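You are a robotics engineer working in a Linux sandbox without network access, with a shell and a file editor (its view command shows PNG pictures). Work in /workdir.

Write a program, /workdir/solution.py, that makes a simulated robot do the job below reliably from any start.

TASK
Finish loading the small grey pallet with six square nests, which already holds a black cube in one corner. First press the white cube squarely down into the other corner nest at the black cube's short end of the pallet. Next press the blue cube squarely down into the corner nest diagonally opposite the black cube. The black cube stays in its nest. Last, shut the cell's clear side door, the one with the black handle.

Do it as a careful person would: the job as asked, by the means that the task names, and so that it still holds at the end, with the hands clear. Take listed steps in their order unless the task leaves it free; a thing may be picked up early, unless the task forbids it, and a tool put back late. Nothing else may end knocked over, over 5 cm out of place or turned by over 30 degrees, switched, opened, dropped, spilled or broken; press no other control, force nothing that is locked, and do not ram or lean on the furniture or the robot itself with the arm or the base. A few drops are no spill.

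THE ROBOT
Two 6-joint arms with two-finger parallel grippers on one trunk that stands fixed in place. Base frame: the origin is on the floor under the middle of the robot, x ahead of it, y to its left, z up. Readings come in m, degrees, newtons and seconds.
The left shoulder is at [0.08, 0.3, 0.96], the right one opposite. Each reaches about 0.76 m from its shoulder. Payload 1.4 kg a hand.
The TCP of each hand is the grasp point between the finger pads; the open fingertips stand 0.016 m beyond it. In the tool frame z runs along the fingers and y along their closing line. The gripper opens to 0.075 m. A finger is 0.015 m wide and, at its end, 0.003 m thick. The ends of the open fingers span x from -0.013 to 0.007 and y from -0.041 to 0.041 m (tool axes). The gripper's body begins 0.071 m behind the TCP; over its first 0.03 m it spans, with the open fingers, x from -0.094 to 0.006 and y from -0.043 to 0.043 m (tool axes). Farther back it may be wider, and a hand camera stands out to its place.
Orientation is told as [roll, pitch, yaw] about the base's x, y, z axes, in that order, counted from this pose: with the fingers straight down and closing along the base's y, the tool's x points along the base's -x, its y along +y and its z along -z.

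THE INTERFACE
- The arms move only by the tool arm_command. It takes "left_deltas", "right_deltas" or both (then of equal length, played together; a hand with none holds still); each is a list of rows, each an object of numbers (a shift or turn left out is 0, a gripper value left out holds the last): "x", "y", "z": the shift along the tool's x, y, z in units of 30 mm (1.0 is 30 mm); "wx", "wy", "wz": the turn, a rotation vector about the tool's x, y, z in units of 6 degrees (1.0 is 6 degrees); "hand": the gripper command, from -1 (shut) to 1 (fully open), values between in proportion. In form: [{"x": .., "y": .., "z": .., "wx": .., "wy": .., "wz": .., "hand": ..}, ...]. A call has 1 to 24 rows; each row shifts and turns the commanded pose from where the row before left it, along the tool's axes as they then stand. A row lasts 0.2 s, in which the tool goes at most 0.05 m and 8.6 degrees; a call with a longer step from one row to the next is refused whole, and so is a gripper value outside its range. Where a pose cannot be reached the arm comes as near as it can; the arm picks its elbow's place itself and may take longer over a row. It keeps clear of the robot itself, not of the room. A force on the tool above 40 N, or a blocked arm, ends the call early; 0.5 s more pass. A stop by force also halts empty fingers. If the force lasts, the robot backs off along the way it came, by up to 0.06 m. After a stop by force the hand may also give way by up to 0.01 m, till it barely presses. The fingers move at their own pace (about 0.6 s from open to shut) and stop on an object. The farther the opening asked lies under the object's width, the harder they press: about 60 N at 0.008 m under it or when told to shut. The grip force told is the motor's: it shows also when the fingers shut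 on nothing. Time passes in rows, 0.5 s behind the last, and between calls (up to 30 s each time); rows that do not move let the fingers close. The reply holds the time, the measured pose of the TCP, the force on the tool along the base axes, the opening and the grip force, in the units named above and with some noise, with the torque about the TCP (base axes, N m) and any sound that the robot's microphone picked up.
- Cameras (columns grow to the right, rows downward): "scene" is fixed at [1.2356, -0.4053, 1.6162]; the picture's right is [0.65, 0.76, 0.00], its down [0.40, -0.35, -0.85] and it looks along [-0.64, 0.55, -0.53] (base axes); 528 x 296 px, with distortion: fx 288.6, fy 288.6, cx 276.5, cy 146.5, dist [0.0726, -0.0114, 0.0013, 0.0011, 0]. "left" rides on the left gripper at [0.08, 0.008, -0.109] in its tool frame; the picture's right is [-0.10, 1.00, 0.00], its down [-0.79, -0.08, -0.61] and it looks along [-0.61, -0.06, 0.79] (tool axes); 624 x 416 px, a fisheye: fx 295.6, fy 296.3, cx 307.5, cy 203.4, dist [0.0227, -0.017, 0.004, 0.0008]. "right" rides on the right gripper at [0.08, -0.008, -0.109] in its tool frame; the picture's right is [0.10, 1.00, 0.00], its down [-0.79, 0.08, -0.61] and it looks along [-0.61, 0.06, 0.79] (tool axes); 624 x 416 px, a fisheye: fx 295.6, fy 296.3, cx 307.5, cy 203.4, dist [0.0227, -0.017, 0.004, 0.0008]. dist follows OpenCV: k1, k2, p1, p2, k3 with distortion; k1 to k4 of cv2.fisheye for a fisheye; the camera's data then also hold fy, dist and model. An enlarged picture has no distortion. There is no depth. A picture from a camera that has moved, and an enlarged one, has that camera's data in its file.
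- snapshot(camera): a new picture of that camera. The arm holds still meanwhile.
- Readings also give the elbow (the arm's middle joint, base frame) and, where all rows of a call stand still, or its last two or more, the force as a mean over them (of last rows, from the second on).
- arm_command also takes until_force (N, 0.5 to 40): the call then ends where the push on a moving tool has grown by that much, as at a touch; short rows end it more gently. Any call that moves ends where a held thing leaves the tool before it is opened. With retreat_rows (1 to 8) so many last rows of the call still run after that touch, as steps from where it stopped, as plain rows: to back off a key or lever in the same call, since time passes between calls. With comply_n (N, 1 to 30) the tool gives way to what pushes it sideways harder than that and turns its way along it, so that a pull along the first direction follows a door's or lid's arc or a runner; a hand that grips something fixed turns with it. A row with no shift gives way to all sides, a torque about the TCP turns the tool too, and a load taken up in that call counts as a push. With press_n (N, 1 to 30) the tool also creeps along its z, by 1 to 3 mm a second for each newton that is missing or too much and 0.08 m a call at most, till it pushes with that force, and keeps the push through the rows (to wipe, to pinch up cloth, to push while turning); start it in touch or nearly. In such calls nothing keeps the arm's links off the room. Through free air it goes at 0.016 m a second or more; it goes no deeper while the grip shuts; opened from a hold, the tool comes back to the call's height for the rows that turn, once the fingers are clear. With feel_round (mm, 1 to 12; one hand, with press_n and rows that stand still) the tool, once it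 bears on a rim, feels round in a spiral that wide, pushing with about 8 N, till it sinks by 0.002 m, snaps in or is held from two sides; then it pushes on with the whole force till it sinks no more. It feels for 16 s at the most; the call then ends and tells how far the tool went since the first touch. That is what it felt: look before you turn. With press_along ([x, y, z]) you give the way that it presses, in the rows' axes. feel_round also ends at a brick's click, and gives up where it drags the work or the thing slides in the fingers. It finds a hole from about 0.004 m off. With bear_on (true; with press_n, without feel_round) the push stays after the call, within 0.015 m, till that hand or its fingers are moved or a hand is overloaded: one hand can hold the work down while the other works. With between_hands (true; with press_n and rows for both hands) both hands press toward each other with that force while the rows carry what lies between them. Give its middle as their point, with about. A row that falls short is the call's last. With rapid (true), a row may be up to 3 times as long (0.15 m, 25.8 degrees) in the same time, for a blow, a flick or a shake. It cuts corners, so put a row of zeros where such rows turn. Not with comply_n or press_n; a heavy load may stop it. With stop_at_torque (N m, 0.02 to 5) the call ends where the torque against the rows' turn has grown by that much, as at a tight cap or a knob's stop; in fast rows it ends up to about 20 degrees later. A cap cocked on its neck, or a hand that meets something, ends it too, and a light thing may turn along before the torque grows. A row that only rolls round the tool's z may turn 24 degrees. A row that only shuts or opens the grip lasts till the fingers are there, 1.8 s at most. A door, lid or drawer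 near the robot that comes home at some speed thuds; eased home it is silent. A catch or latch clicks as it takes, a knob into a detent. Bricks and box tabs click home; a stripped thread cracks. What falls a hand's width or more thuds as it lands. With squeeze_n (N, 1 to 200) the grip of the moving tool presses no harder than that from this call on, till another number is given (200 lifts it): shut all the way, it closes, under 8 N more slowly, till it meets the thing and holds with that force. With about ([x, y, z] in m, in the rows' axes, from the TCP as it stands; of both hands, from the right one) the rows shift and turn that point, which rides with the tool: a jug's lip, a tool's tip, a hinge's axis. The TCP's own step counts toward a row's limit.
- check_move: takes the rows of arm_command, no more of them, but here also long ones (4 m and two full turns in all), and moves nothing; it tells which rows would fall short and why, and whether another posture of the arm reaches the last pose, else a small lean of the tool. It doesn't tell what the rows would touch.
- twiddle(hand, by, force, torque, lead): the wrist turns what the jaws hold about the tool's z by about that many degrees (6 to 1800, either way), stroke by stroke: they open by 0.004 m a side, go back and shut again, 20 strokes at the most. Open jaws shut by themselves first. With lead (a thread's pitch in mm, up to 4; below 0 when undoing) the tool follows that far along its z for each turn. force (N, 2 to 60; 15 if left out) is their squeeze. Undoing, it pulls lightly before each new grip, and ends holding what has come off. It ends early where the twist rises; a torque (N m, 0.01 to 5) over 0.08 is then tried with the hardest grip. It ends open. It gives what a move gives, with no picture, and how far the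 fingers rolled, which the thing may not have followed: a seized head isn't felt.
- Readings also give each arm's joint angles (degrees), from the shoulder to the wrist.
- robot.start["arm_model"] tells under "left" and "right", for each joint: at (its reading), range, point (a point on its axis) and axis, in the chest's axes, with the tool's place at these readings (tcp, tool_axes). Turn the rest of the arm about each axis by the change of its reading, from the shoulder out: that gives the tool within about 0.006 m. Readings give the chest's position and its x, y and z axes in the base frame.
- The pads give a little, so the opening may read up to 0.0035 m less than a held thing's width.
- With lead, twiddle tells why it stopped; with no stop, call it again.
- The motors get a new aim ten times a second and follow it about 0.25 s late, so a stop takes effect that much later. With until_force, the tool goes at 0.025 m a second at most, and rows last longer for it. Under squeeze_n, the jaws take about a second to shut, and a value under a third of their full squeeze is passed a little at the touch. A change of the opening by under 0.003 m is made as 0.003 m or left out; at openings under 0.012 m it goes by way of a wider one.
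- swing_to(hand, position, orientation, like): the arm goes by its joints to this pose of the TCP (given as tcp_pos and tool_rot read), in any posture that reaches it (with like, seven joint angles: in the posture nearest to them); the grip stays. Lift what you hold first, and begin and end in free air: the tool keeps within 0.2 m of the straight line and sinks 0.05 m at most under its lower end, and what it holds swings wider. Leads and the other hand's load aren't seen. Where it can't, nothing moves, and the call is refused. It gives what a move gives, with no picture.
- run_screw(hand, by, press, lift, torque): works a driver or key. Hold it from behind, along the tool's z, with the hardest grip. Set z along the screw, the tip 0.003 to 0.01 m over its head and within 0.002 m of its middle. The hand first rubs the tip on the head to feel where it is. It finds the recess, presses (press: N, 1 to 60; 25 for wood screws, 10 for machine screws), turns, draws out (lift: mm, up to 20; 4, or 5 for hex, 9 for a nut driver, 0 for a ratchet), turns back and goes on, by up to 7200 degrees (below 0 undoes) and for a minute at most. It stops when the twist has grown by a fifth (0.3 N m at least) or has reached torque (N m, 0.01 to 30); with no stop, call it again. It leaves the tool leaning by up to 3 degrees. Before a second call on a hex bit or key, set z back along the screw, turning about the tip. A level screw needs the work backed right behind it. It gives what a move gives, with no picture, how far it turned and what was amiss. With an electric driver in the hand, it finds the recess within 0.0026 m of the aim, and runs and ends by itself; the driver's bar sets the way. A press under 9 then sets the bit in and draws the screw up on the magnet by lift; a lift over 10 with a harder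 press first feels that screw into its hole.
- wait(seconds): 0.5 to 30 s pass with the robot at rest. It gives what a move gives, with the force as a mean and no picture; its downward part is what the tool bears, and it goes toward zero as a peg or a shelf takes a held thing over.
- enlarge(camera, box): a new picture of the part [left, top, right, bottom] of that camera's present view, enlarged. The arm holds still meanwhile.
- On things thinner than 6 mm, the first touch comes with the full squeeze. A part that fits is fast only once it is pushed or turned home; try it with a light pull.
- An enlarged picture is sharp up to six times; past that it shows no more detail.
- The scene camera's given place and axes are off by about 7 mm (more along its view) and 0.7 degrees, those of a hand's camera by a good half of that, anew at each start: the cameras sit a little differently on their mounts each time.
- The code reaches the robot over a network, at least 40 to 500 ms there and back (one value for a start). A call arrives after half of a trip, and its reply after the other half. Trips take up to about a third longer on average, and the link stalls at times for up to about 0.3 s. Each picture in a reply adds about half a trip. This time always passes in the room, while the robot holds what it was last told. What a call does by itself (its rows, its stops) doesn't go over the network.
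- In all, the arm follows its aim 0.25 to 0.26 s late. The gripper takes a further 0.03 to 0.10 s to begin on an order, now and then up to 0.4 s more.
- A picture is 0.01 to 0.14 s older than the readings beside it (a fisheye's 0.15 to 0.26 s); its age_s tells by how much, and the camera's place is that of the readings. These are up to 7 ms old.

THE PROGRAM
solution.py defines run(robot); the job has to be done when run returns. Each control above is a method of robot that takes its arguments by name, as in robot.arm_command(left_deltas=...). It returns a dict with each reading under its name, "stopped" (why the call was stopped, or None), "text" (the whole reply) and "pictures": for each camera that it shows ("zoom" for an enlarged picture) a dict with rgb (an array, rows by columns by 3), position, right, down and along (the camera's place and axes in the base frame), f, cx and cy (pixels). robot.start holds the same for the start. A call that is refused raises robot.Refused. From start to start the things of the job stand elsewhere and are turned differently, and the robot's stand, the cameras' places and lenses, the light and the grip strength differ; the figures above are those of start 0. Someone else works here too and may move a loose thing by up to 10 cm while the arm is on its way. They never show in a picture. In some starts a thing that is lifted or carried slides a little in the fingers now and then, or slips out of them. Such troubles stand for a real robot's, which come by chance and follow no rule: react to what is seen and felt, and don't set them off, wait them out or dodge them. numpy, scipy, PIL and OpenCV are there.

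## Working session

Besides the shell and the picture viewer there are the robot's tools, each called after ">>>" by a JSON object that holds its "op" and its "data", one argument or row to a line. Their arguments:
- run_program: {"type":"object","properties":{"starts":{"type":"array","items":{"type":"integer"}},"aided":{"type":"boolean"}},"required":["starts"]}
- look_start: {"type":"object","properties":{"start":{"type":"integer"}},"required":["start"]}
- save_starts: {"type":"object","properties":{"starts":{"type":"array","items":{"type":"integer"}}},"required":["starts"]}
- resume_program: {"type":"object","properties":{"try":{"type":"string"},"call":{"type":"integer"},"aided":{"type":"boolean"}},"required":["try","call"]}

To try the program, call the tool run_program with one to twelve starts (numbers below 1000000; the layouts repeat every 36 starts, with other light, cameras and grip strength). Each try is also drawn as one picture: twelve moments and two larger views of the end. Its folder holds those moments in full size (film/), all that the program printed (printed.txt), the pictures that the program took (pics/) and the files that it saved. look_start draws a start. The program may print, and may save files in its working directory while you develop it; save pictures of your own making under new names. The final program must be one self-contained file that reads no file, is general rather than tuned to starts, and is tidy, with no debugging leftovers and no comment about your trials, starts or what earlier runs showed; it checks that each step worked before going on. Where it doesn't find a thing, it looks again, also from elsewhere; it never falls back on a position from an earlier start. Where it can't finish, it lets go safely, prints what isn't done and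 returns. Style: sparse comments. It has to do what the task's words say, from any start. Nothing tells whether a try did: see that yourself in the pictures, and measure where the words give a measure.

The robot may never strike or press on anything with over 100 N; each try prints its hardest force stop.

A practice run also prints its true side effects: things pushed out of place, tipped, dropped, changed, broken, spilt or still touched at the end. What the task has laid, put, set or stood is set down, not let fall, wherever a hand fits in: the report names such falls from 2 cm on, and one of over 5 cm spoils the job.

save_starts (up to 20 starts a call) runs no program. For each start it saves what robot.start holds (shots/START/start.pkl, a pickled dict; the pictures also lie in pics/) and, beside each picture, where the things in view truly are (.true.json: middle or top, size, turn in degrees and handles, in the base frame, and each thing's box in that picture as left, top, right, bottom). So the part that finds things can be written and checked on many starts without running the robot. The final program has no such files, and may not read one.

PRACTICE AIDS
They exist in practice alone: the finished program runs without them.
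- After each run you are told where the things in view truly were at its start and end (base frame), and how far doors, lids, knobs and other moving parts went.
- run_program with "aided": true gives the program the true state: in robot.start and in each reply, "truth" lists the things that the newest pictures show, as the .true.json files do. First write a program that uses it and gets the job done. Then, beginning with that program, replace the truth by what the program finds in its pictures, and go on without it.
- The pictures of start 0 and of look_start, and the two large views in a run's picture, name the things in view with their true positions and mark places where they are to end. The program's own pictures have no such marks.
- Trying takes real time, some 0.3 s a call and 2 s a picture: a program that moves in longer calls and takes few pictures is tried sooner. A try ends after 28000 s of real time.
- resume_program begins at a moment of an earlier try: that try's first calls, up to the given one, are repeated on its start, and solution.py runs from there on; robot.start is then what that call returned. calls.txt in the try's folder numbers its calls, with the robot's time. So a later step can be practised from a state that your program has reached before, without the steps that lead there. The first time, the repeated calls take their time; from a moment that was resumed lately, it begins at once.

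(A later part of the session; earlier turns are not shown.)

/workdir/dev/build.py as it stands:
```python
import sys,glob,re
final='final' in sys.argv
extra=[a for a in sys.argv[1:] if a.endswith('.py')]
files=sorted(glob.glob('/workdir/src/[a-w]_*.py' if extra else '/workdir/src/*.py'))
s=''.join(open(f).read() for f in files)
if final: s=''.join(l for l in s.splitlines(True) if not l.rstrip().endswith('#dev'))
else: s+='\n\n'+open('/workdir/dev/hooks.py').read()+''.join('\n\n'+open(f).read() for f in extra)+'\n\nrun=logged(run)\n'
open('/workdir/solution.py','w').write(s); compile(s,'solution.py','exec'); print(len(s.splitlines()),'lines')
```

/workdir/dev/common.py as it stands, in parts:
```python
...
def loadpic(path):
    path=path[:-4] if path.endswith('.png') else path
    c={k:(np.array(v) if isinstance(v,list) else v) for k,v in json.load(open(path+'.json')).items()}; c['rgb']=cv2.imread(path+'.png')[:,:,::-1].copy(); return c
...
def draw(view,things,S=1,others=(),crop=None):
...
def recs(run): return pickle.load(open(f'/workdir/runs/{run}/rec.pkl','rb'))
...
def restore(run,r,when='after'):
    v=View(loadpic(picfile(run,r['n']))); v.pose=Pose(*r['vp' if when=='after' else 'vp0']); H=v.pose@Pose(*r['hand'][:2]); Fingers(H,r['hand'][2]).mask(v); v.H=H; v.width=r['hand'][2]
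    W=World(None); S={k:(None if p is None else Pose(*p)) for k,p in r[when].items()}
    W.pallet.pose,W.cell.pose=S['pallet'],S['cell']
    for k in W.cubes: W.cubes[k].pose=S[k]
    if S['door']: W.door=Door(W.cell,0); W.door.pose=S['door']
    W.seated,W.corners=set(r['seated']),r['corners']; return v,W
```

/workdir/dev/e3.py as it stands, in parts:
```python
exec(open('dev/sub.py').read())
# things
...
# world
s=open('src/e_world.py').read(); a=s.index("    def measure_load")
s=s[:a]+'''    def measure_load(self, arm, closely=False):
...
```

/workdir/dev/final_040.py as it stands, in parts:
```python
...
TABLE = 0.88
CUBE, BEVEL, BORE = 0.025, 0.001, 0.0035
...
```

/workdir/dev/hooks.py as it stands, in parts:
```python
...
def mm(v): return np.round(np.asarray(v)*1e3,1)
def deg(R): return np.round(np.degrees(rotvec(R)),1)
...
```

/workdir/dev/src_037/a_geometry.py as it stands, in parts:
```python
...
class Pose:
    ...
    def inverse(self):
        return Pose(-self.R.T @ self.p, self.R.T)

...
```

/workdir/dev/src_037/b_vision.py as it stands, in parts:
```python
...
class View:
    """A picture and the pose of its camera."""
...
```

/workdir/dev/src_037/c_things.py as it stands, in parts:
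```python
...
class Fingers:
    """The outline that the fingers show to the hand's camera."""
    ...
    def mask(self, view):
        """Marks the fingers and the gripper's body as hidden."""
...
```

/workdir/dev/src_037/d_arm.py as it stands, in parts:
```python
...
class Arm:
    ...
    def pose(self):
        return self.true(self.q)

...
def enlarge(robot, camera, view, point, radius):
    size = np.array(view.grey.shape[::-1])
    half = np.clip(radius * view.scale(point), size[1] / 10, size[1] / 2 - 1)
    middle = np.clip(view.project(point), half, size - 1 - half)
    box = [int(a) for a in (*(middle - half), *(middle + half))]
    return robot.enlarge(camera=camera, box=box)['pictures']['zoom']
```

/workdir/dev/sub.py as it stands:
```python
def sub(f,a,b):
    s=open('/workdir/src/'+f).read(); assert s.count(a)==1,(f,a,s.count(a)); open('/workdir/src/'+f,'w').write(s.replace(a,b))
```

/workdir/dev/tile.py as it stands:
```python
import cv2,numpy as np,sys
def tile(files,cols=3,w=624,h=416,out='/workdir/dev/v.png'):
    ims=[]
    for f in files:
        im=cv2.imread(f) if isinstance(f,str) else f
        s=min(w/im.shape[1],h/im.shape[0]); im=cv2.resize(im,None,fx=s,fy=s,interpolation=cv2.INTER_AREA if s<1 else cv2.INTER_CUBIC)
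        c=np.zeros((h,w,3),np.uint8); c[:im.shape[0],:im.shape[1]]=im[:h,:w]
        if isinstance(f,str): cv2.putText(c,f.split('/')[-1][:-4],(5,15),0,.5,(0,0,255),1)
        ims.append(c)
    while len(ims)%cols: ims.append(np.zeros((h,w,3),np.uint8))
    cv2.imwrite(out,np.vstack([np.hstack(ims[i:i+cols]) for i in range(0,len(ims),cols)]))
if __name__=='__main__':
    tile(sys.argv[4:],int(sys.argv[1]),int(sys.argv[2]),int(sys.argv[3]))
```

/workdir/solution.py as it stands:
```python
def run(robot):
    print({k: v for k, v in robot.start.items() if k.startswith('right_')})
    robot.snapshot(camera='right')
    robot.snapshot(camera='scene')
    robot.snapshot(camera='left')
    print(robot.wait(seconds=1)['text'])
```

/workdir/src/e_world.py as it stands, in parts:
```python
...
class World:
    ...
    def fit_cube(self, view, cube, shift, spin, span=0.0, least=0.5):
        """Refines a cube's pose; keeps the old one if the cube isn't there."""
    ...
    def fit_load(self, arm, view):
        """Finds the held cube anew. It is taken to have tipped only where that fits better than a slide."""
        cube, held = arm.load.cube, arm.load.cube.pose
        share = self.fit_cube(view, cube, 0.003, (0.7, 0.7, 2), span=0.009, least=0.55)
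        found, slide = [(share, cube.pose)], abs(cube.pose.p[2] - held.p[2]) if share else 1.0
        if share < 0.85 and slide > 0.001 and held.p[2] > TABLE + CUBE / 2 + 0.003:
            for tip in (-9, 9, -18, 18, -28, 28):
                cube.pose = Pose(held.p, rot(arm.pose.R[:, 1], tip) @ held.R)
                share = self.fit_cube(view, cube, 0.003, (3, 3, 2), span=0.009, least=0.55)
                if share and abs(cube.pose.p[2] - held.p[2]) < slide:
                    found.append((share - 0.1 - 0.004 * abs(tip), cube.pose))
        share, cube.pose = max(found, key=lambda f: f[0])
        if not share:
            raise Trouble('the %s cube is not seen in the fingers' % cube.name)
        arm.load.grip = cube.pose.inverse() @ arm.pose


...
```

>>> {"op": "resume_program", "data": {
  "try": "040_start5029",
  "call": 67
}}

```text
start 5029: the program ran to its end; ended at 155 s after 4 calls; force stops 0; side effects: none; picture: runs/042_start5029/film.png
truly, at the start (base frame, m): cube middle [0.602, -0.013, 0.892], turned 42.0 degrees; pallet front left nest top [0.676, -0.085, 0.885], turned -45.0 degrees; cube middle [0.765, -0.27, 0.892], turned 95.0 degrees; pallet front right nest top [0.735, -0.144, 0.885], turned -45.0 degrees; clear guard door middle [0.868, 0.41, 1.258], turned to 12.0 degrees (shut 0.0, open 95.0); cube pallet middle [0.721, -0.1, 0.886], turned -45.0 degrees; cube middle [0.706, -0.055, 0.897], turned -45.0 degrees
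truly, at the end (base frame, m): cube middle [0.668, -0.075, 0.897], turned 25.0 degrees; pallet front left nest top [0.668, -0.076, 0.885], turned -64.0 degrees; cube middle [0.765, -0.27, 0.892], turned 95.0 degrees; pallet front right nest top [0.705, -0.151, 0.885], turned -64.0 degrees; clear guard door middle [0.868, 0.41, 1.258], turned to 12.0 degrees (shut 0.0, open 95.0); cube pallet middle [0.706, -0.104, 0.886], turned -64.0 degrees; cube middle [0.706, -0.057, 0.897], turned -64.0 degrees; wavy contour stand middle [0.864, 0.011, 1.019], turned -90.0 degrees; wavy front clamp lever middle [0.866, -0.031, 0.894], turned to -0.0 degrees (shut 0.0, open 90.0)
truly, parts that move: clear guard door turns from 0 (shut) to 95 (open) degrees: 12 at the start, 12 to 12 on the way, 12 at the end; wavy front clamp lever turns from 0 (shut) to 90 (open) degrees: -0 at the start, -0 to -0 on the way, -0 at the end; wavy rear clamp lever turns from 0 (shut) to 90 (open) degrees: -0 at the start, -0 to -0 on the way, -0 at the end; spiral front clamp lever turns from 0 (shut) to 90 (open) degrees: -0 at the start, -0 to -0 on the way, -0 at the end; spiral rear clamp lever turns from 0 (shut) to 90 (open) degrees: -0 at the start, -0 to -0 on the way, -0 at the end; pen drawer slides from 0 (shut) to 400 (open) mm: 0 at the start, 0 to 0 on the way, 0 at the end
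{'right_tcp_pos': [0.4936, -0.1799, 1.0571], 'right_tool_rot': [-3.1, -35.1, 30.1], 'right_wrist_force': [1.4, -0.2, -1.3], 'right_mean force': [0.24, -0.26, -1.21], 'right_wrist_torque': [0.03, -0.03, 0.0], 'right_gripper_width': 0.0, 'right_finger_force': 36.5, 'right_joint angles': [14.6, 18.9, 0.0, 68.9, 57.4, 84.2, -12.7], 'right_elbow': [0.1618, -0.2731, 1.21]}
time_s: 154.5
left_tcp_pos: [0.2909, 0.3516, 1.0338]
left_tool_rot: [0.5, -26.0, -0.2]
left_wrist_force: [-1.1, -0.2, -1.0]
left_mean force: [-1.36, -0.58, -0.93]
left_wrist_torque: [0.01, 0.01, 0.0]
left_gripper_width: 0.0749
left_finger_force: 0.1
left_joint angles: [-14.3, -20.5, 0.0, 110.0, 65.1, 84.2, -13.1]
left_elbow: [-0.0099, 0.2819, 1.2072]
right_tcp_pos: [0.4936, -0.1798, 1.0572]
right_tool_rot: [-3.1, -35.1, 30.1]
right_wrist_force: [0.3, 0.0, -0.3]
right_mean force: [0.98, -0.23, -0.44]
right_wrist_torque: [0.02, -0.02, 0.02]
right_gripper_width: 0.0
right_finger_force: 36.8
right_joint angles: [14.6, 18.9, 0.0, 68.9, 57.4, 84.2, -12.7]
right_elbow: [0.1618, -0.2731, 1.21]
chest position: [0.0, 0.0, 0.96]
chest axes: [[1.0, 0.0, 0.0], [0.0, 1.0, 0.0], [0.0, 0.0, 1.0]]
```

```bash
cd /workdir && cp dev/final_040.py solution.py && paste <(grep -E "snapshot|enlarge" runs/040_start5029/calls.txt) <(ls runs/040_start5029/pics/*.png | grep -v 000_ | xargs -n1 basename) | sed -n 26,38p; sed -n 47,70p runs/040_start5029/calls.txt | tr '\n' ';'
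```

```text
48 110.2 s snapshot	063_right.png
49 110.6 s snapshot	064_right.png
56 124.6 s snapshot	073_right.png
57 125.1 s enlarge	074_zoom.png
60 132.8 s snapshot	078_right.png
66 147.6 s snapshot	086_right.png
69 156.4 s snapshot	090_right.png
71 161.0 s snapshot	092_right.png
72 161.5 s enlarge	093_zoom.png
74 166.5 s snapshot	096_right.png
76 169.5 s snapshot	098_right.png
80 180.9 s snapshot	103_right.png
84 189.4 s snapshot	108_right.png
47 110.0 s arm_command;48 110.2 s snapshot;49 110.6 s snapshot;50 112.4 s arm_command;51 114.5 s arm_command;52 116.9 s arm_command;53 120.4 s arm_command;54 121.6 s arm_command;55 124.4 s arm_command;56 124.6 s snapshot;57 125.1 s enlarge;58 127.1 s arm_command;59 132.6 s arm_command;60 132.8 s snapshot;61 137.2 s arm_command;62 138.8 s arm_command;63 140.1 s arm_command;64 145.8 s arm_command;65 147.3 s arm_command;66 147.6 s snapshot;67 151.5 s arm_command;68 156.1 s arm_command;69 156.4 s snapshot;70 160.8 s arm_command;
```

```bash
cd /workdir && cat > solution.py <<'EOF'
def run(robot):
    print({k: v for k, v in robot.start.items() if k.startswith('right_')})
    robot.snapshot(camera='right')
    robot.snapshot(camera='scene')
    robot.enlarge(camera='scene', box=[200, 100, 460, 280])
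EOF
```

```text
(no output)
```

>>> {"op": "resume_program", "data": {
  "try": "040_start5029",
  "call": 61
}}

```text
start 5029: the program ran to its end; ended at 138 s after 3 calls; force stops 0; side effects: none; picture: runs/043_start5029/film.png
truly, at the start (base frame, m): cube middle [0.602, -0.013, 0.892], turned 42.0 degrees; pallet front left nest top [0.676, -0.085, 0.885], turned -45.0 degrees; cube middle [0.765, -0.27, 0.892], turned 95.0 degrees; pallet front right nest top [0.735, -0.144, 0.885], turned -45.0 degrees; clear guard door middle [0.868, 0.41, 1.258], turned to 12.0 degrees (shut 0.0, open 95.0); cube pallet middle [0.721, -0.1, 0.886], turned -45.0 degrees; cube middle [0.706, -0.055, 0.897], turned -45.0 degrees
truly, at the end (base frame, m): cube middle [0.668, -0.075, 0.897], turned 25.0 degrees; pallet front left nest top [0.668, -0.076, 0.885], turned -64.0 degrees; cube middle [0.765, -0.27, 0.892], turned 95.0 degrees; pallet front right nest top [0.705, -0.151, 0.885], turned -64.0 degrees; clear guard door middle [0.868, 0.41, 1.258], turned to 12.0 degrees (shut 0.0, open 95.0); cube pallet middle [0.706, -0.104, 0.886], turned -64.0 degrees; cube middle [0.706, -0.057, 0.897], turned -64.0 degrees; wavy front clamp lever middle [0.866, -0.031, 0.894], turned to -0.0 degrees (shut 0.0, open 90.0); wavy contour stand middle [0.864, 0.011, 1.019], turned -90.0 degrees; pen drawer middle [0.769, -0.177, 0.64], slid to 0.0 (shut 0.0, open 0.4); wavy rear clamp lever middle [0.866, 0.04, 0.894], turned to -0.0 degrees (shut 0.0, open 90.0); white drawing panel middle [1.082, -0.095, 0.884], turned -45.0 degrees; drawing frame middle [1.078, -0.089, 0.883], turned -45.0 degrees; spiral front clamp lever middle [0.902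, 0.075, 0.894], turned to -0.0 degrees (shut 0.0, open 90.0); pen middle [1.02, -0.017, 0.894], turned 152.0 degrees; spiral contour stand middle [0.9, 0.117, 1.029], turned -90.0 degrees
truly, parts that move: clear guard door turns from 0 (shut) to 95 (open) degrees: 12 at the start, 12 to 12 on the way, 12 at the end; wavy front clamp lever turns from 0 (shut) to 90 (open) degrees: -0 at the start, -0 to -0 on the way, -0 at the end; wavy rear clamp lever turns from 0 (shut) to 90 (open) degrees: -0 at the start, -0 to -0 on the way, -0 at the end; spiral front clamp lever turns from 0 (shut) to 90 (open) degrees: -0 at the start, -0 to -0 on the way, -0 at the end; spiral rear clamp lever turns from 0 (shut) to 90 (open) degrees: -0 at the start, -0 to -0 on the way, -0 at the end; pen drawer slides from 0 (shut) to 400 (open) mm: 0 at the start, 0 to 0 on the way, 0 at the end
{'right_tcp_pos': [0.7679, -0.2706, 0.9476], 'right_tool_rot': [68.8, -3.7, -83.0], 'right_wrist_force': [-3.1, 0.1, 0.7], 'right_mean force': [-4.09, 0.26, 1.64], 'right_wrist_torque': [0.0, 0.04, -0.03], 'right_gripper_width': 0.0, 'right_finger_force': 41.0, 'right_joint angles': [-3.0, 58.7, 0.0, 58.8, -6.2, 82.1, 83.0], 'right_elbow': [0.3048, -0.3131, 1.097]}
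```

```bash
cd /workdir && cp dev/final_040.py solution.py && d=$(ls -d runs/043*) && ls $d/pics && python3 - <<EOF
import cv2,glob,numpy as np
f=sorted(glob.glob('$d/pics/*.png'))
a=cv2.imread([x for x in f if 'right' in x][-1]); b=cv2.imread([x for x in f if 'zoom' in x][-1]); b=cv2.resize(b,None,fx=416/b.shape[0],fy=416/b.shape[0])
cv2.imwrite('dev/v.png',np.hstack([a,b[:416]]))
EOF
```

```text
082_right.json
082_right.png
083_scene.json
083_scene.png
084_zoom.json
084_zoom.png
```

View /workdir/dev/v.png

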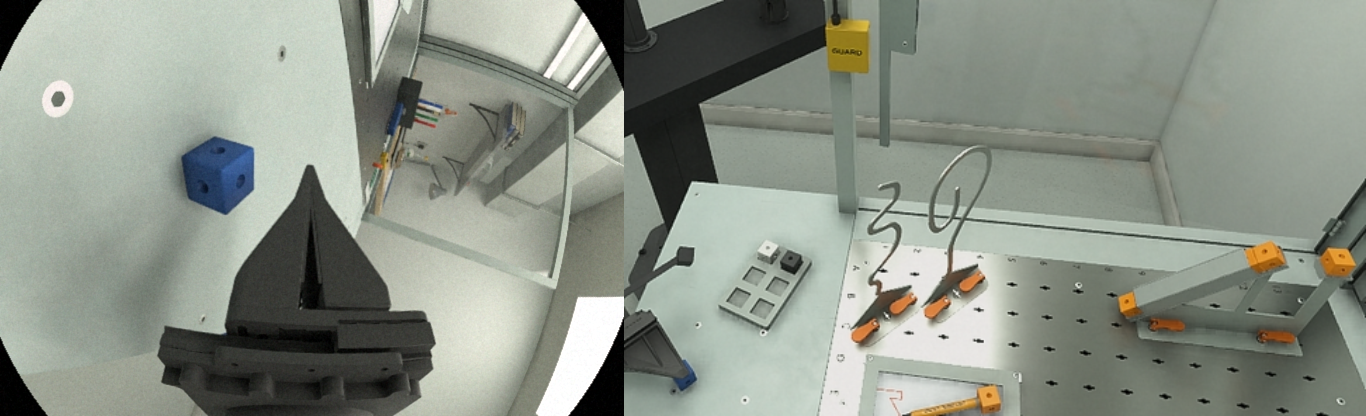

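```bash
cd /workdir && cat > dev/t49.py <<'EOF'
exec(open('/workdir/dev/common.py').read())
run='040_start360001'
R=recs('041_start360001'); r=[x for x in R if x['f']=='fit_cube' and x['hand'][2]<.03][0]
eye=Pose(*r['hand'][:2]).inverse()
v0,W=restore('041_start360001',r,'before'); rel=v0.H.inverse()@W.cubes['white'].pose
v1,W1=restore('041_start360001',r,'after'); print('041: share',r['r'],'moved',mm((W.cubes['white'].pose.inverse()@W1.cubes['white'].pose).p), deg(W.cubes['white'].pose.R.T@W1.cubes['white'].pose.R))
ims=[]
for span,spin in ((.009,(0.7,.7,2)),(.016,(.7,.7,2)),(.009,(3,3,3))):
    v=View(loadpic(f'/workdir/runs/{run}/pics/020_zoom.png')); v.pose=v0.H@eye; Fingers(v0.H,.0241).mask(v)
    c=W.cubes['white']; c.pose=start=v0.H@rel
    s=W.fit_cube(v,c,.003,spin,span=span,least=0.0); print(span,spin,round(s,2),mm((start.inverse()@c.pose).p),deg(start.R.T@c.pose.R))
    ims.append(cv2.resize(draw(v,[c]),(416,416)))
cv2.imwrite('/workdir/dev/v.png',np.hstack(ims))
EOF
python3 dev/t49.py
```

```text
041: share 0.8292682926829268 moved [-0.9 -1.   0.5] [-0.1 -0.1  0.1]
0.009 (0.7, 0.7, 2) 0.57 [-0.8 -0.8  0.3] [-0.   0.2 -0. ]
0.016 (0.7, 0.7, 2) 0.57 [-0.8 -0.8  0.3] [-0.   0.2 -0. ]
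0.009 (3, 3, 3) 0.73 [-1.5 -0.8  0.5] [0.3 0.5 0.1]
```

View /workdir/dev/v.png

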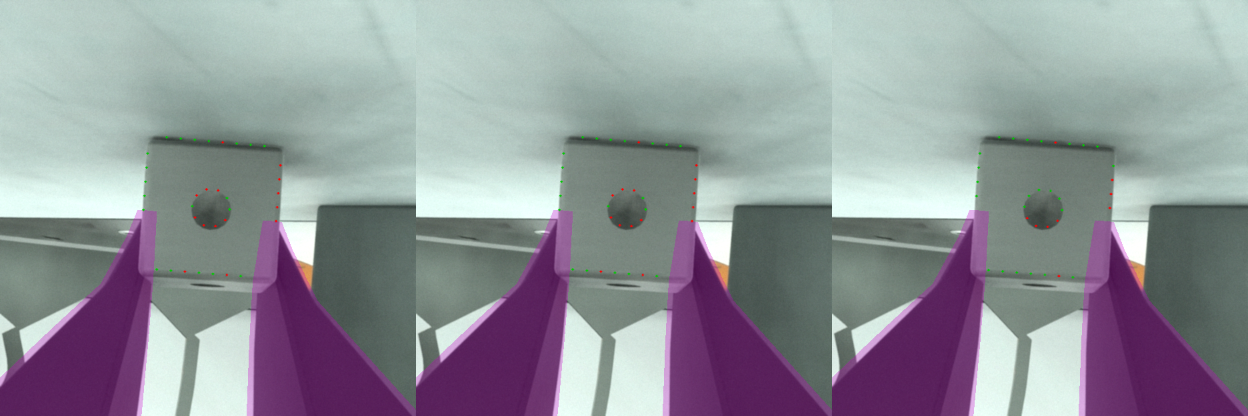

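```bash
cd /workdir && python3 - <<'EOF'
exec(open('dev/sub.py').read())
sub('e_world.py','''        share = self.fit_cube(view, cube, 0.003, (0.7, 0.7, 2), span=0.009, least=0.55)
        found,''','''        lifted = held.p[2] > TABLE + CUBE / 2 + 0.003
        share = self.fit_cube(view, cube, 0.003, (0.7, 0.7, 2), span=0.009, least=0.55 if lifted else 0.42)
        found,''')
sub('e_world.py','if share < 0.85 and slide > 0.001 and held.p[2] > TABLE + CUBE / 2 + 0.003:','if lifted and share < 0.85 and slide > 0.001:')
EOF
python3 dev/build.py final && diff dev/final_040.py solution.py; awk 'length>120' solution.py; cp solution.py dev/final_044.py; python3 -c "
L=[0,2,3,5,6,7,10,12,13,14,15,17,18,20,21,23,24,27,29,30,31,32,33,35]
import random; random.seed(4)
print([36*random.randrange(20,27000)+l for l in L])"
```

```text
1763 lines
1121c1121,1122
<         share = self.fit_cube(view, cube, 0.003, (0.7, 0.7, 2), span=0.009, least=0.55)
---
>         lifted = held.p[2] > TABLE + CUBE / 2 + 0.003
>         share = self.fit_cube(view, cube, 0.003, (0.7, 0.7, 2), span=0.009, least=0.55 if lifted else 0.42)
1123c1124
<         if share < 0.85 and slide > 0.001 and held.p[2] > TABLE + CUBE / 2 + 0.003:
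---
>         if lifted and share < 0.85 and slide > 0.001:
[279144, 358490, 122403, 851477, 467934, 565603, 183538, 107004, 79177, 24098, 474459, 648809, 342090, 944984, 903333, 70151, 262536, 614547, 633809, 425694, 327127, 920552, 204405, 125999]
```

>>> {"op": "run_program", "data": {
  "starts": [279144,358490,122403,851477,467934,565603,183538,107004,79177,24098,474459,648809]
}}

```text
start 279144: the program ran to its end; ended at 190 s after 86 calls; force stops 0; side effects: none; picture: runs/044_start279144/film.png
truly, at the start (base frame, m): cube middle [0.581, 0.041, 0.892], turned -48.0 degrees; pallet front left nest top [0.614, -0.076, 0.885], turned -45.0 degrees; cube middle [0.684, -0.222, 0.892], turned -18.0 degrees; pallet front right nest top [0.674, -0.135, 0.885], turned -45.0 degrees; clear guard door middle [0.797, 0.41, 1.258], turned to 12.0 degrees (shut 0.0, open 95.0); cube pallet middle [0.659, -0.091, 0.886], turned -45.0 degrees; cube middle [0.644, -0.046, 0.897], turned -45.0 degrees; pen middle [0.569, -0.074, 0.615], turned -49.0 degrees; pen drawer middle [0.698, -0.177, 0.64], slid to 0.0 (shut 0.0, open 0.4); sticky notes middle [0.735, -0.24, 0.614], turned -40.0 degrees
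truly, at the end (base frame, m): cube middle [0.617, -0.075, 0.897], turned -44.0 degrees; pallet front left nest top [0.617, -0.075, 0.885], turned -44.0 degrees; cube middle [0.678, -0.133, 0.897], turned 45.0 degrees; pallet front right nest top [0.677, -0.134, 0.885], turned -44.0 degrees; clear guard door middle [0.848, 0.347, 1.258], turned to -0.0 degrees (shut 0.0, open 95.0)
truly, parts that move: clear guard door turns from 0 (shut) to 95 (open) degrees: 12 at the start, -0 to 12 on the way, -0 at the end; pen drawer slides from 0 (shut) to 400 (open) mm: 0 at the start, 0 to 0 on the way, 0 at the end; wavy front clamp lever turns from 0 (shut) to 90 (open) degrees: -0 at the start, -0 to -0 on the way, -0 at the end; wavy rear clamp lever turns from 0 (shut) to 90 (open) degrees: -0 at the start, -0 to -0 on the way, -0 at the end; spiral front clamp lever turns from 0 (shut) to 90 (open) degrees: -0 at the start, -0 to -0 on the way, -0 at the end; spiral rear clamp lever turns from 0 (shut) to 90 (open) degrees: -0 at the start, -0 to -0 on the way, -0 at the end
Done.

start 358490: the program ran to its end; ended at 208 s after 98 calls; force stops 0; side effects: none; picture: runs/044_start358490/film.png
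truly, at the start (base frame, m): cube middle [0.543, -0.218, 0.892], turned 13.0 degrees; pallet front left nest top [0.566, -0.298, 0.885], turned -45.0 degrees; cube middle [0.704, -0.477, 0.892], turned -10.0 degrees; pallet front right nest top [0.625, -0.358, 0.885], turned -45.0 degrees; clear guard door middle [0.797, 0.198, 1.258], turned to 12.0 degrees (shut 0.0, open 95.0); cube middle [0.595, -0.269, 0.897], turned -45.0 degrees; cube pallet middle [0.61, -0.313, 0.886], turned -45.0 degrees
truly, at the end (base frame, m): cube middle [0.567, -0.298, 0.897], turned 46.0 degrees; pallet front left nest top [0.566, -0.298, 0.885], turned -45.0 degrees; cube middle [0.627, -0.358, 0.897], turned 45.0 degrees; pallet front right nest top [0.625, -0.358, 0.885], turned -45.0 degrees; clear guard door middle [0.848, 0.135, 1.258], turned to -0.0 degrees (shut 0.0, open 95.0); cube middle [0.595, -0.269, 0.897], turned -45.0 degrees; cube pallet middle [0.61, -0.313, 0.886], turned -45.0 degrees
truly, parts that move: clear guard door turns from 0 (shut) to 95 (open) degrees: 12 at the start, -0 to 12 on the way, -0 at the end; wavy front clamp lever turns from 0 (shut) to 90 (open) degrees: -0 at the start, -0 to -0 on the way, -0 at the end; wavy rear clamp lever turns from 0 (shut) to 90 (open) degrees: -0 at the start, -0 to -0 on the way, -0 at the end; spiral front clamp lever turns from 0 (shut) to 90 (open) degrees: -0 at the start, -0 to -0 on the way, -0 at the end; spiral rear clamp lever turns from 0 (shut) to 90 (open) degrees: -0 at the start, -0 to -0 on the way, -0 at the end; pen drawer slides from 0 (shut) to 400 (open) mm: 0 at the start, 0 to 0 on the way, 0 at the end; cube drawer slides from 0 (shut) to 400 (open) mm: 0 at the start, 0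 to 0 on the way, 0 at the end
Done.

start 122403: the program ran to its end; ended at 236 s after 112 calls; force stops 0; side effects: none; picture: runs/044_start122403/film.png
truly, at the start (base frame, m): cube middle [0.538, 0.001, 0.892], turned -102.0 degrees; pallet front left nest top [0.598, -0.092, 0.885], turned -45.0 degrees; cube middle [0.723, -0.276, 0.892], turned 73.0 degrees; pallet front right nest top [0.658, -0.151, 0.885], turned -45.0 degrees; clear guard door middle [0.797, 0.41, 1.258], turned to 12.0 degrees (shut 0.0, open 95.0); cube pallet middle [0.643, -0.107, 0.886], turned -45.0 degrees; cube middle [0.628, -0.062, 0.897], turned -45.0 degrees; pen middle [0.569, -0.074, 0.615], turned -49.0 degrees; pen drawer middle [0.698, -0.177, 0.64], slid to 0.0 (shut 0.0, open 0.4); sticky notes middle [0.735, -0.24, 0.614], turned -40.0 degrees
truly, at the end (base frame, m): cube middle [0.599, -0.092, 0.897], turned -44.0 degrees; pallet front left nest top [0.598, -0.092, 0.885], turned -45.0 degrees; cube middle [0.658, -0.152, 0.897], turned 136.0 degrees; pallet front right nest top [0.658, -0.151, 0.885], turned -45.0 degrees; clear guard door middle [0.848, 0.347, 1.258], turned to -0.0 degrees (shut 0.0, open 95.0); cube pallet middle [0.643, -0.107, 0.886], turned -45.0 degrees; cube middle [0.628, -0.062, 0.897], turned -45.0 degrees
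truly, parts that move: clear guard door turns from 0 (shut) to 95 (open) degrees: 12 at the start, -0 to 12 on the way, -0 at the end; pen drawer slides from 0 (shut) to 400 (open) mm: 0 at the start, 0 to 0 on the way, 0 at the end; wavy front clamp lever turns from 0 (shut) to 90 (open) degrees: -0 at the start, -0 to -0 on the way, -0 at the end; wavy rear clamp lever turns from 0 (shut) to 90 (open) degrees: -0 at the start, -0 to -0 on the way, -0 at the end; spiral front clamp lever turns from 0 (shut) to 90 (open) degrees: -0 at the start, -0 to -0 on the way, -0 at the end; spiral rear clamp lever turns from 0 (shut) to 90 (open) degrees: -0 at the start, -0 to -0 on the way, -0 at the end; cube drawer slides from 0 (shut) to 400 (open) mm: 0 at the start, 0 to 0 on the way, 0 at the end
Done.

start 851477: the program ran to its end; ended at 204 s after 86 calls; force stops 0; side effects: none; picture: runs/044_start851477/film.png
truly, at the start (base frame, m): cube middle [0.57, -0.023, 0.892], turned 69.0 degrees; pallet front left nest top [0.594, -0.115, 0.885], turned -45.0 degrees; cube middle [0.695, -0.245, 0.892], turned -5.0 degrees; pallet front right nest top [0.653, -0.174, 0.885], turned -45.0 degrees; clear guard door middle [0.833, 0.375, 1.258], turned to 12.0 degrees (shut 0.0, open 95.0); cube pallet middle [0.639, -0.129, 0.886], turned -45.0 degrees; cube middle [0.624, -0.085, 0.897], turned -45.0 degrees; pen drawer middle [0.733, -0.212, 0.64], slid to 0.0 (shut 0.0, open 0.4)
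truly, at the end (base frame, m): cube middle [0.596, -0.115, 0.897], turned 45.0 degrees; pallet front left nest top [0.594, -0.115, 0.885], turned -45.0 degrees; cube middle [0.655, -0.174, 0.897], turned 45.0 degrees; pallet front right nest top [0.654, -0.174, 0.885], turned -45.0 degrees; clear guard door middle [0.883, 0.312, 1.258], turned to -0.0 degrees (shut 0.0, open 95.0); cube pallet middle [0.639, -0.129, 0.886], turned -45.0 degrees; cube middle [0.624, -0.085, 0.897], turned -45.0 degrees
truly, parts that move: clear guard door turns from 0 (shut) to 95 (open) degrees: 12 at the start, -0 to 12 on the way, -0 at the end; pen drawer slides from 0 (shut) to 400 (open) mm: 0 at the start, 0 to 0 on the way, 0 at the end; wavy front clamp lever turns from 0 (shut) to 90 (open) degrees: -0 at the start, -0 to -0 on the way, -0 at the end; wavy rear clamp lever turns from 0 (shut) to 90 (open) degrees: -0 at the start, -0 to -0 on the way, -0 at the end; spiral front clamp lever turns from 0 (shut) to 90 (open) degrees: -0 at the start, -0 to -0 on the way, -0 at the end; spiral rear clamp lever turns from 0 (shut) to 90 (open) degrees: -0 at the start, -0 to -0 on the way, -0 at the end; cube drawer slides from 0 (shut) to 400 (open) mm: 0 at the start, 0 to 0 on the way, 0 at the end
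Done.

start 467934: the program ran to its end; ended at 174 s after 85 calls; force stops 0; side effects: none; picture: runs/044_start467934/film.png
truly, at the start (base frame, m): cube middle [0.503, -0.019, 0.892], turned 62.0 degrees; pallet front left nest top [0.56, -0.081, 0.885], turned -45.0 degrees; cube middle [0.707, -0.281, 0.892], turned -68.0 degrees; pallet front right nest top [0.619, -0.14, 0.885], turned -45.0 degrees; clear guard door middle [0.797, 0.41, 1.258], turned to 12.0 degrees (shut 0.0, open 95.0); cube pallet middle [0.605, -0.095, 0.886], turned -45.0 degrees; cube middle [0.59, -0.051, 0.897], turned -45.0 degrees; pen middle [0.569, -0.074, 0.615], turned -49.0 degrees; pen drawer middle [0.698, -0.177, 0.64], slid to 0.0 (shut 0.0, open 0.4); sticky notes middle [0.735, -0.24, 0.614], turned -40.0 degrees
truly, at the end (base frame, m): cube middle [0.561, -0.081, 0.897], turned 45.0 degrees; pallet front left nest top [0.56, -0.081, 0.885], turned -45.0 degrees; cube middle [0.621, -0.14, 0.897], turned -45.0 degrees; pallet front right nest top [0.62, -0.14, 0.885], turned -45.0 degrees; clear guard door middle [0.848, 0.347, 1.258], turned to -0.0 degrees (shut 0.0, open 95.0); cube pallet middle [0.605, -0.095, 0.886], turned -45.0 degrees; cube middle [0.59, -0.051, 0.897], turned -45.0 degrees
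truly, parts that move: clear guard door turns from 0 (shut) to 95 (open) degrees: 12 at the start, -0 to 12 on the way, -0 at the end; pen drawer slides from 0 (shut) to 400 (open) mm: 0 at the start, 0 to 0 on the way, 0 at the end; wavy front clamp lever turns from 0 (shut) to 90 (open) degrees: -0 at the start, -0 to -0 on the way, -0 at the end; wavy rear clamp lever turns from 0 (shut) to 90 (open) degrees: -0 at the start, -0 to -0 on the way, -0 at the end; spiral front clamp lever turns from 0 (shut) to 90 (open) degrees: -0 at the start, -0 to -0 on the way, -0 at the end; spiral rear clamp lever turns from 0 (shut) to 90 (open) degrees: -0 at the start, -0 to -0 on the way, -0 at the end; cube drawer slides from 0 (shut) to 400 (open) mm: 0 at the start, 0 to 0 on the way, 0 at the end; main switch turns from 0 (shut) to 90 (open) degrees: 90 at the start, 90 to 90 on the way, 90 at the end
Done.

start 565603: the program ran to its end; ended at 228 s after 106 calls; force stops 0; side effects: none; picture: runs/044_start565603/film.png
truly, at the start (base frame, m): cube middle [0.544, 0.011, 0.892], turned 122.0 degrees; pallet front left nest top [0.579, -0.111, 0.885], turned -45.0 degrees; cube middle [0.74, -0.264, 0.892], turned 170.0 degrees; pallet front right nest top [0.639, -0.17, 0.885], turned -45.0 degrees; clear guard door middle [0.797, 0.41, 1.258], turned to 12.0 degrees (shut 0.0, open 95.0); cube pallet middle [0.624, -0.126, 0.886], turned -45.0 degrees; cube middle [0.609, -0.081, 0.897], turned -45.0 degrees; pen middle [0.569, -0.074, 0.615], turned -49.0 degrees; pen drawer middle [0.698, -0.177, 0.64], slid to 0.0 (shut 0.0, open 0.4); sticky notes middle [0.735, -0.24, 0.614], turned -40.0 degrees
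truly, at the end (base frame, m): cube middle [0.58, -0.111, 0.897], turned 135.0 degrees; pallet front left nest top [0.579, -0.111, 0.885], turned -45.0 degrees; cube middle [0.64, -0.171, 0.897], turned -135.0 degrees; pallet front right nest top [0.639, -0.17, 0.885], turned -45.0 degrees; clear guard door middle [0.848, 0.347, 1.258], turned to -0.0 degrees (shut 0.0, open 95.0); cube pallet middle [0.624, -0.126, 0.886], turned -45.0 degrees; cube middle [0.609, -0.081, 0.897], turned -45.0 degrees
truly, parts that move: clear guard door turns from 0 (shut) to 95 (open) degrees: 12 at the start, -0 to 12 on the way, -0 at the end; pen drawer slides from 0 (shut) to 400 (open) mm: 0 at the start, 0 to 0 on the way, 0 at the end; wavy front clamp lever turns from 0 (shut) to 90 (open) degrees: -0 at the start, -0 to -0 on the way, -0 at the end; wavy rear clamp lever turns from 0 (shut) to 90 (open) degrees: -0 at the start, -0 to -0 on the way, -0 at the end; spiral front clamp lever turns from 0 (shut) to 90 (open) degrees: -0 at the start, -0 to -0 on the way, -0 at the end; spiral rear clamp lever turns from 0 (shut) to 90 (open) degrees: -0 at the start, -0 to -0 on the way, -0 at the end
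Done.

start 183538: the program ran to its end; ended at 210 s after 101 calls; force stops 0; side effects: none; picture: runs/044_start183538/film.png
truly, at the start (base frame, m): cube middle [0.607, 0.017, 0.892], turned 44.0 degrees; pallet front left nest top [0.561, -0.082, 0.885], turned -45.0 degrees; cube middle [0.724, -0.283, 0.892], turned -123.0 degrees; pallet front right nest top [0.621, -0.141, 0.885], turned -45.0 degrees; clear guard door middle [0.797, 0.41, 1.258], turned to 12.0 degrees (shut 0.0, open 95.0); cube pallet middle [0.606, -0.097, 0.886], turned -45.0 degrees; cube middle [0.591, -0.052, 0.897], turned -45.0 degrees; pen middle [0.569, -0.074, 0.615], turned -49.0 degrees; pen drawer middle [0.698, -0.177, 0.64], slid to 0.0 (shut 0.0, open 0.4); sticky notes middle [0.735, -0.24, 0.614], turned -40.0 degrees
truly, at the end (base frame, m): cube middle [0.563, -0.081, 0.897], turned 45.0 degrees; pallet front left nest top [0.562, -0.082, 0.885], turned -45.0 degrees; cube middle [0.623, -0.141, 0.897], turned -46.0 degrees; pallet front right nest top [0.621, -0.141, 0.885], turned -45.0 degrees; clear guard door middle [0.848, 0.347, 1.258], turned to -0.0 degrees (shut 0.0, open 95.0); cube pallet middle [0.607, -0.097, 0.886], turned -45.0 degrees
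truly, parts that move: clear guard door turns from 0 (shut) to 95 (open) degrees: 12 at the start, -0 to 12 on the way, -0 at the end; pen drawer slides from 0 (shut) to 400 (open) mm: 0 at the start, 0 to 0 on the way, 0 at the end; wavy front clamp lever turns from 0 (shut) to 90 (open) degrees: -0 at the start, -0 to -0 on the way, -0 at the end; wavy rear clamp lever turns from 0 (shut) to 90 (open) degrees: -0 at the start, -0 to -0 on the way, -0 at the end; spiral front clamp lever turns from 0 (shut) to 90 (open) degrees: -0 at the start, -0 to -0 on the way, -0 at the end; spiral rear clamp lever turns from 0 (shut) to 90 (open) degrees: -0 at the start, -0 to -0 on the way, -0 at the end; cube drawer slides from 0 (shut) to 400 (open) mm: 0 at the start, 0 to 0 on the way, 0 at the end
Done.

start 107004: the program ran to its end; ended at 189 s after 98 calls; force stops 0; side effects: none; picture: runs/044_start107004/film.png
truly, at the start (base frame, m): cube middle [0.561, 0.011, 0.892], turned 144.0 degrees; pallet front left nest top [0.607, -0.083, 0.885], turned -45.0 degrees; cube middle [0.732, -0.265, 0.892], turned 25.0 degrees; pallet front right nest top [0.667, -0.142, 0.885], turned -45.0 degrees; clear guard door middle [0.797, 0.41, 1.258], turned to 12.0 degrees (shut 0.0, open 95.0); cube pallet middle [0.652, -0.098, 0.886], turned -45.0 degrees; cube middle [0.637, -0.053, 0.897], turned -45.0 degrees; pen middle [0.569, -0.074, 0.615], turned -49.0 degrees; pen drawer middle [0.698, -0.177, 0.64], slid to 0.0 (shut 0.0, open 0.4); sticky notes middle [0.735, -0.24, 0.614], turned -40.0 degrees
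truly, at the end (base frame, m): cube middle [0.608, -0.083, 0.897], turned 136.0 degrees; pallet front left nest top [0.608, -0.083, 0.885], turned -45.0 degrees; cube middle [0.669, -0.142, 0.897], turned 45.0 degrees; pallet front right nest top [0.667, -0.142, 0.885], turned -45.0 degrees; clear guard door middle [0.848, 0.347, 1.258], turned to -0.0 degrees (shut 0.0, open 95.0)
truly, parts that move: clear guard door turns from 0 (shut) to 95 (open) degrees: 12 at the start, -0 to 12 on the way, -0 at the end; pen drawer slides from 0 (shut) to 400 (open) mm: 0 at the start, 0 to 0 on the way, 0 at the end; wavy front clamp lever turns from 0 (shut) to 90 (open) degrees: -0 at the start, -0 to -0 on the way, -0 at the end; wavy rear clamp lever turns from 0 (shut) to 90 (open) degrees: -0 at the start, -0 to -0 on the way, -0 at the end; spiral front clamp lever turns from 0 (shut) to 90 (open) degrees: -0 at the start, -0 to -0 on the way, -0 at the end; spiral rear clamp lever turns from 0 (shut) to 90 (open) degrees: -0 at the start, -0 to -0 on the way, -0 at the end
Done.

start 79177: the program ran to its end; ended at 222 s after 97 calls; force stops 0; side effects: none; picture: runs/044_start79177/film.png
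truly, at the start (base frame, m): cube middle [0.53, -0.021, 0.892], turned -47.0 degrees; pallet front left nest top [0.561, -0.082, 0.885], turned -45.0 degrees; cube middle [0.713, -0.267, 0.892], turned -82.0 degrees; pallet front right nest top [0.621, -0.141, 0.885], turned -45.0 degrees; clear guard door middle [0.797, 0.41, 1.258], turned to 12.0 degrees (shut 0.0, open 95.0); cube pallet middle [0.606, -0.097, 0.886], turned -45.0 degrees; cube middle [0.591, -0.052, 0.897], turned -45.0 degrees; pen middle [0.569, -0.074, 0.615], turned -49.0 degrees; pen drawer middle [0.698, -0.177, 0.64], slid to 0.0 (shut 0.0, open 0.4); sticky notes middle [0.735, -0.24, 0.614], turned -40.0 degrees
truly, at the end (base frame, m): cube middle [0.563, -0.081, 0.897], turned -44.0 degrees; pallet front left nest top [0.562, -0.082, 0.885], turned -45.0 degrees; cube middle [0.622, -0.141, 0.897], turned -45.0 degrees; pallet front right nest top [0.622, -0.141, 0.885], turned -45.0 degrees; clear guard door middle [0.848, 0.347, 1.258], turned to -0.0 degrees (shut 0.0, open 95.0); cube pallet middle [0.606, -0.097, 0.886], turned -45.0 degrees; cube middle [0.591, -0.052, 0.897], turned -45.0 degrees
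truly, parts that move: clear guard door turns from 0 (shut) to 95 (open) degrees: 12 at the start, -0 to 12 on the way, -0 at the end; pen drawer slides from 0 (shut) to 400 (open) mm: 0 at the start, 0 to 0 on the way, 0 at the end; wavy front clamp lever turns from 0 (shut) to 90 (open) degrees: -0 at the start, -0 to -0 on the way, -0 at the end; wavy rear clamp lever turns from 0 (shut) to 90 (open) degrees: -0 at the start, -0 to -0 on the way, -0 at the end; spiral front clamp lever turns from 0 (shut) to 90 (open) degrees: -0 at the start, -0 to -0 on the way, -0 at the end; spiral rear clamp lever turns from 0 (shut) to 90 (open) degrees: -0 at the start, -0 to -0 on the way, -0 at the end; cube drawer slides from 0 (shut) to 400 (open) mm: 0 at the start, 0 to 0 on the way, 0 at the end
Done.

start 24098: the program ran to its end; ended at 253 s after 114 calls; force stops 0; side effects: none; picture: runs/044_start24098/film.png
truly, at the start (base frame, m): cube middle [0.578, 0.027, 0.892], turned -160.0 degrees; pallet front left nest top [0.592, -0.042, 0.885], turned -45.0 degrees; cube middle [0.729, -0.21, 0.892], turned 138.0 degrees; pallet front right nest top [0.651, -0.101, 0.885], turned -45.0 degrees; clear guard door middle [0.833, 0.446, 1.258], turned to 12.0 degrees (shut 0.0, open 95.0); cube pallet middle [0.636, -0.057, 0.886], turned -45.0 degrees; cube middle [0.622, -0.012, 0.897], turned -45.0 degrees; pen middle [0.605, -0.039, 0.615], turned -49.0 degrees; pen drawer middle [0.733, -0.141, 0.64], slid to 0.0 (shut 0.0, open 0.4)
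truly, at the end (base frame, m): cube middle [0.594, -0.041, 0.897], turned -135.0 degrees; pallet front left nest top [0.593, -0.041, 0.885], turned -45.0 degrees; cube middle [0.653, -0.101, 0.897], turned 135.0 degrees; pallet front right nest top [0.652, -0.101, 0.885], turned -45.0 degrees; clear guard door middle [0.883, 0.383, 1.258], turned to -0.0 degrees (shut 0.0, open 95.0)
truly, parts that move: clear guard door turns from 0 (shut) to 95 (open) degrees: 12 at the start, -0 to 12 on the way, -0 at the end; pen drawer slides from 0 (shut) to 400 (open) mm: 0 at the start, 0 to 0 on the way, 0 at the end; wavy front clamp lever turns from 0 (shut) to 90 (open) degrees: -0 at the start, -0 to -0 on the way, -0 at the end; wavy rear clamp lever turns from 0 (shut) to 90 (open) degrees: -0 at the start, -0 to -0 on the way, -0 at the end; spiral front clamp lever turns from 0 (shut) to 90 (open) degrees: -0 at the start, -0 to -0 on the way, -0 at the end; spiral rear clamp lever turns from 0 (shut) to 90 (open) degrees: -0 at the start, -0 to -0 on the way, -0 at the end; cube drawer slides from 0 (shut) to 400 (open) mm: 0 at the start, 0 to 0 on the way, 0 at the end
Done.

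start 474459: the program ran to its end; ended at 169 s after 92 calls; force stops 0; side effects: none; picture: runs/044_start474459/film.png
truly, at the start (base frame, m): cube middle [0.522, -0.025, 0.892], turned -87.0 degrees; pallet front left nest top [0.557, -0.078, 0.885], turned -45.0 degrees; cube middle [0.67, -0.23, 0.892], turned -115.0 degrees; pallet front right nest top [0.617, -0.137, 0.885], turned -45.0 degrees; clear guard door middle [0.797, 0.41, 1.258], turned to 12.0 degrees (shut 0.0, open 95.0); cube pallet middle [0.602, -0.093, 0.886], turned -45.0 degrees; cube middle [0.587, -0.048, 0.897], turned -45.0 degrees; pen middle [0.569, -0.074, 0.615], turned -49.0 degrees; pen drawer middle [0.698, -0.177, 0.64], slid to 0.0 (shut 0.0, open 0.4); sticky notes middle [0.735, -0.24, 0.614], turned -40.0 degrees
truly, at the end (base frame, m): cube middle [0.56, -0.077, 0.897], turned -44.0 degrees; pallet front left nest top [0.558, -0.078, 0.885], turned -45.0 degrees; cube middle [0.619, -0.136, 0.897], turned -45.0 degrees; pallet front right nest top [0.618, -0.137, 0.885], turned -45.0 degrees; clear guard door middle [0.848, 0.347, 1.258], turned to -0.0 degrees (shut 0.0, open 95.0); cube pallet middle [0.603, -0.092, 0.886], turned -45.0 degrees; cube middle [0.588, -0.048, 0.897], turned -45.0 degrees
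truly, parts that move: clear guard door turns from 0 (shut) to 95 (open) degrees: 12 at the start, -0 to 12 on the way, -0 at the end; pen drawer slides from 0 (shut) to 400 (open) mm: 0 at the start, 0 to 0 on the way, 0 at the end; wavy front clamp lever turns from 0 (shut) to 90 (open) degrees: -0 at the start, -0 to -0 on the way, -0 at the end; wavy rear clamp lever turns from 0 (shut) to 90 (open) degrees: -0 at the start, -0 to -0 on the way, -0 at the end; spiral front clamp lever turns from 0 (shut) to 90 (open) degrees: -0 at the start, -0 to -0 on the way, -0 at the end; spiral rear clamp lever turns from 0 (shut) to 90 (open) degrees: -0 at the start, -0 to -0 on the way, -0 at the end; cube drawer slides from 0 (shut) to 400 (open) mm: 0 at the start, 0 to 0 on the way, 0 at the end
Done.

start 648809: the program ran to its end; ended at 201 s after 101 calls; force stops 0; side effects: none; picture: runs/044_start648809/film.png
truly, at the start (base frame, m): cube middle [0.538, -0.204, 0.892], turned 117.0 degrees; pallet front left nest top [0.611, -0.291, 0.885], turned -45.0 degrees; cube middle [0.697, -0.445, 0.892], turned -50.0 degrees; pallet front right nest top [0.67, -0.351, 0.885], turned -45.0 degrees; clear guard door middle [0.797, 0.198, 1.258], turned to 12.0 degrees (shut 0.0, open 95.0); cube middle [0.641, -0.262, 0.897], turned -45.0 degrees; cube pallet middle [0.655, -0.306, 0.886], turned -45.0 degrees
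truly, at the end (base frame, m): cube middle [0.605, -0.275, 0.897], turned 115.0 degrees; pallet front left nest top [0.605, -0.276, 0.885], turned -63.0 degrees; cube middle [0.644, -0.35, 0.897], turned 27.0 degrees; pallet front right nest top [0.643, -0.35, 0.885], turned -63.0 degrees; clear guard door middle [0.848, 0.135, 1.258], turned to -0.0 degrees (shut 0.0, open 95.0); cube pallet middle [0.643, -0.303, 0.886], turned -63.0 degrees; cube middle [0.641, -0.257, 0.897], turned -62.0 degrees
truly, parts that move: clear guard door turns from 0 (shut) to 95 (open) degrees: 12 at the start, -0 to 12 on the way, -0 at the end; wavy front clamp lever turns from 0 (shut) to 90 (open) degrees: -0 at the start, -0 to -0 on the way, -0 at the end; wavy rear clamp lever turns from 0 (shut) to 90 (open) degrees: -0 at the start, -0 to -0 on the way, -0 at the end; spiral front clamp lever turns from 0 (shut) to 90 (open) degrees: -0 at the start, -0 to -0 on the way, -0 at the end; spiral rear clamp lever turns from 0 (shut) to 90 (open) degrees: -0 at the start, -0 to -0 on the way, -0 at the end; pen drawer slides from 0 (shut) to 400 (open) mm: 0 at the start, 0 to 0 on the way, 0 at the end
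Done.
```

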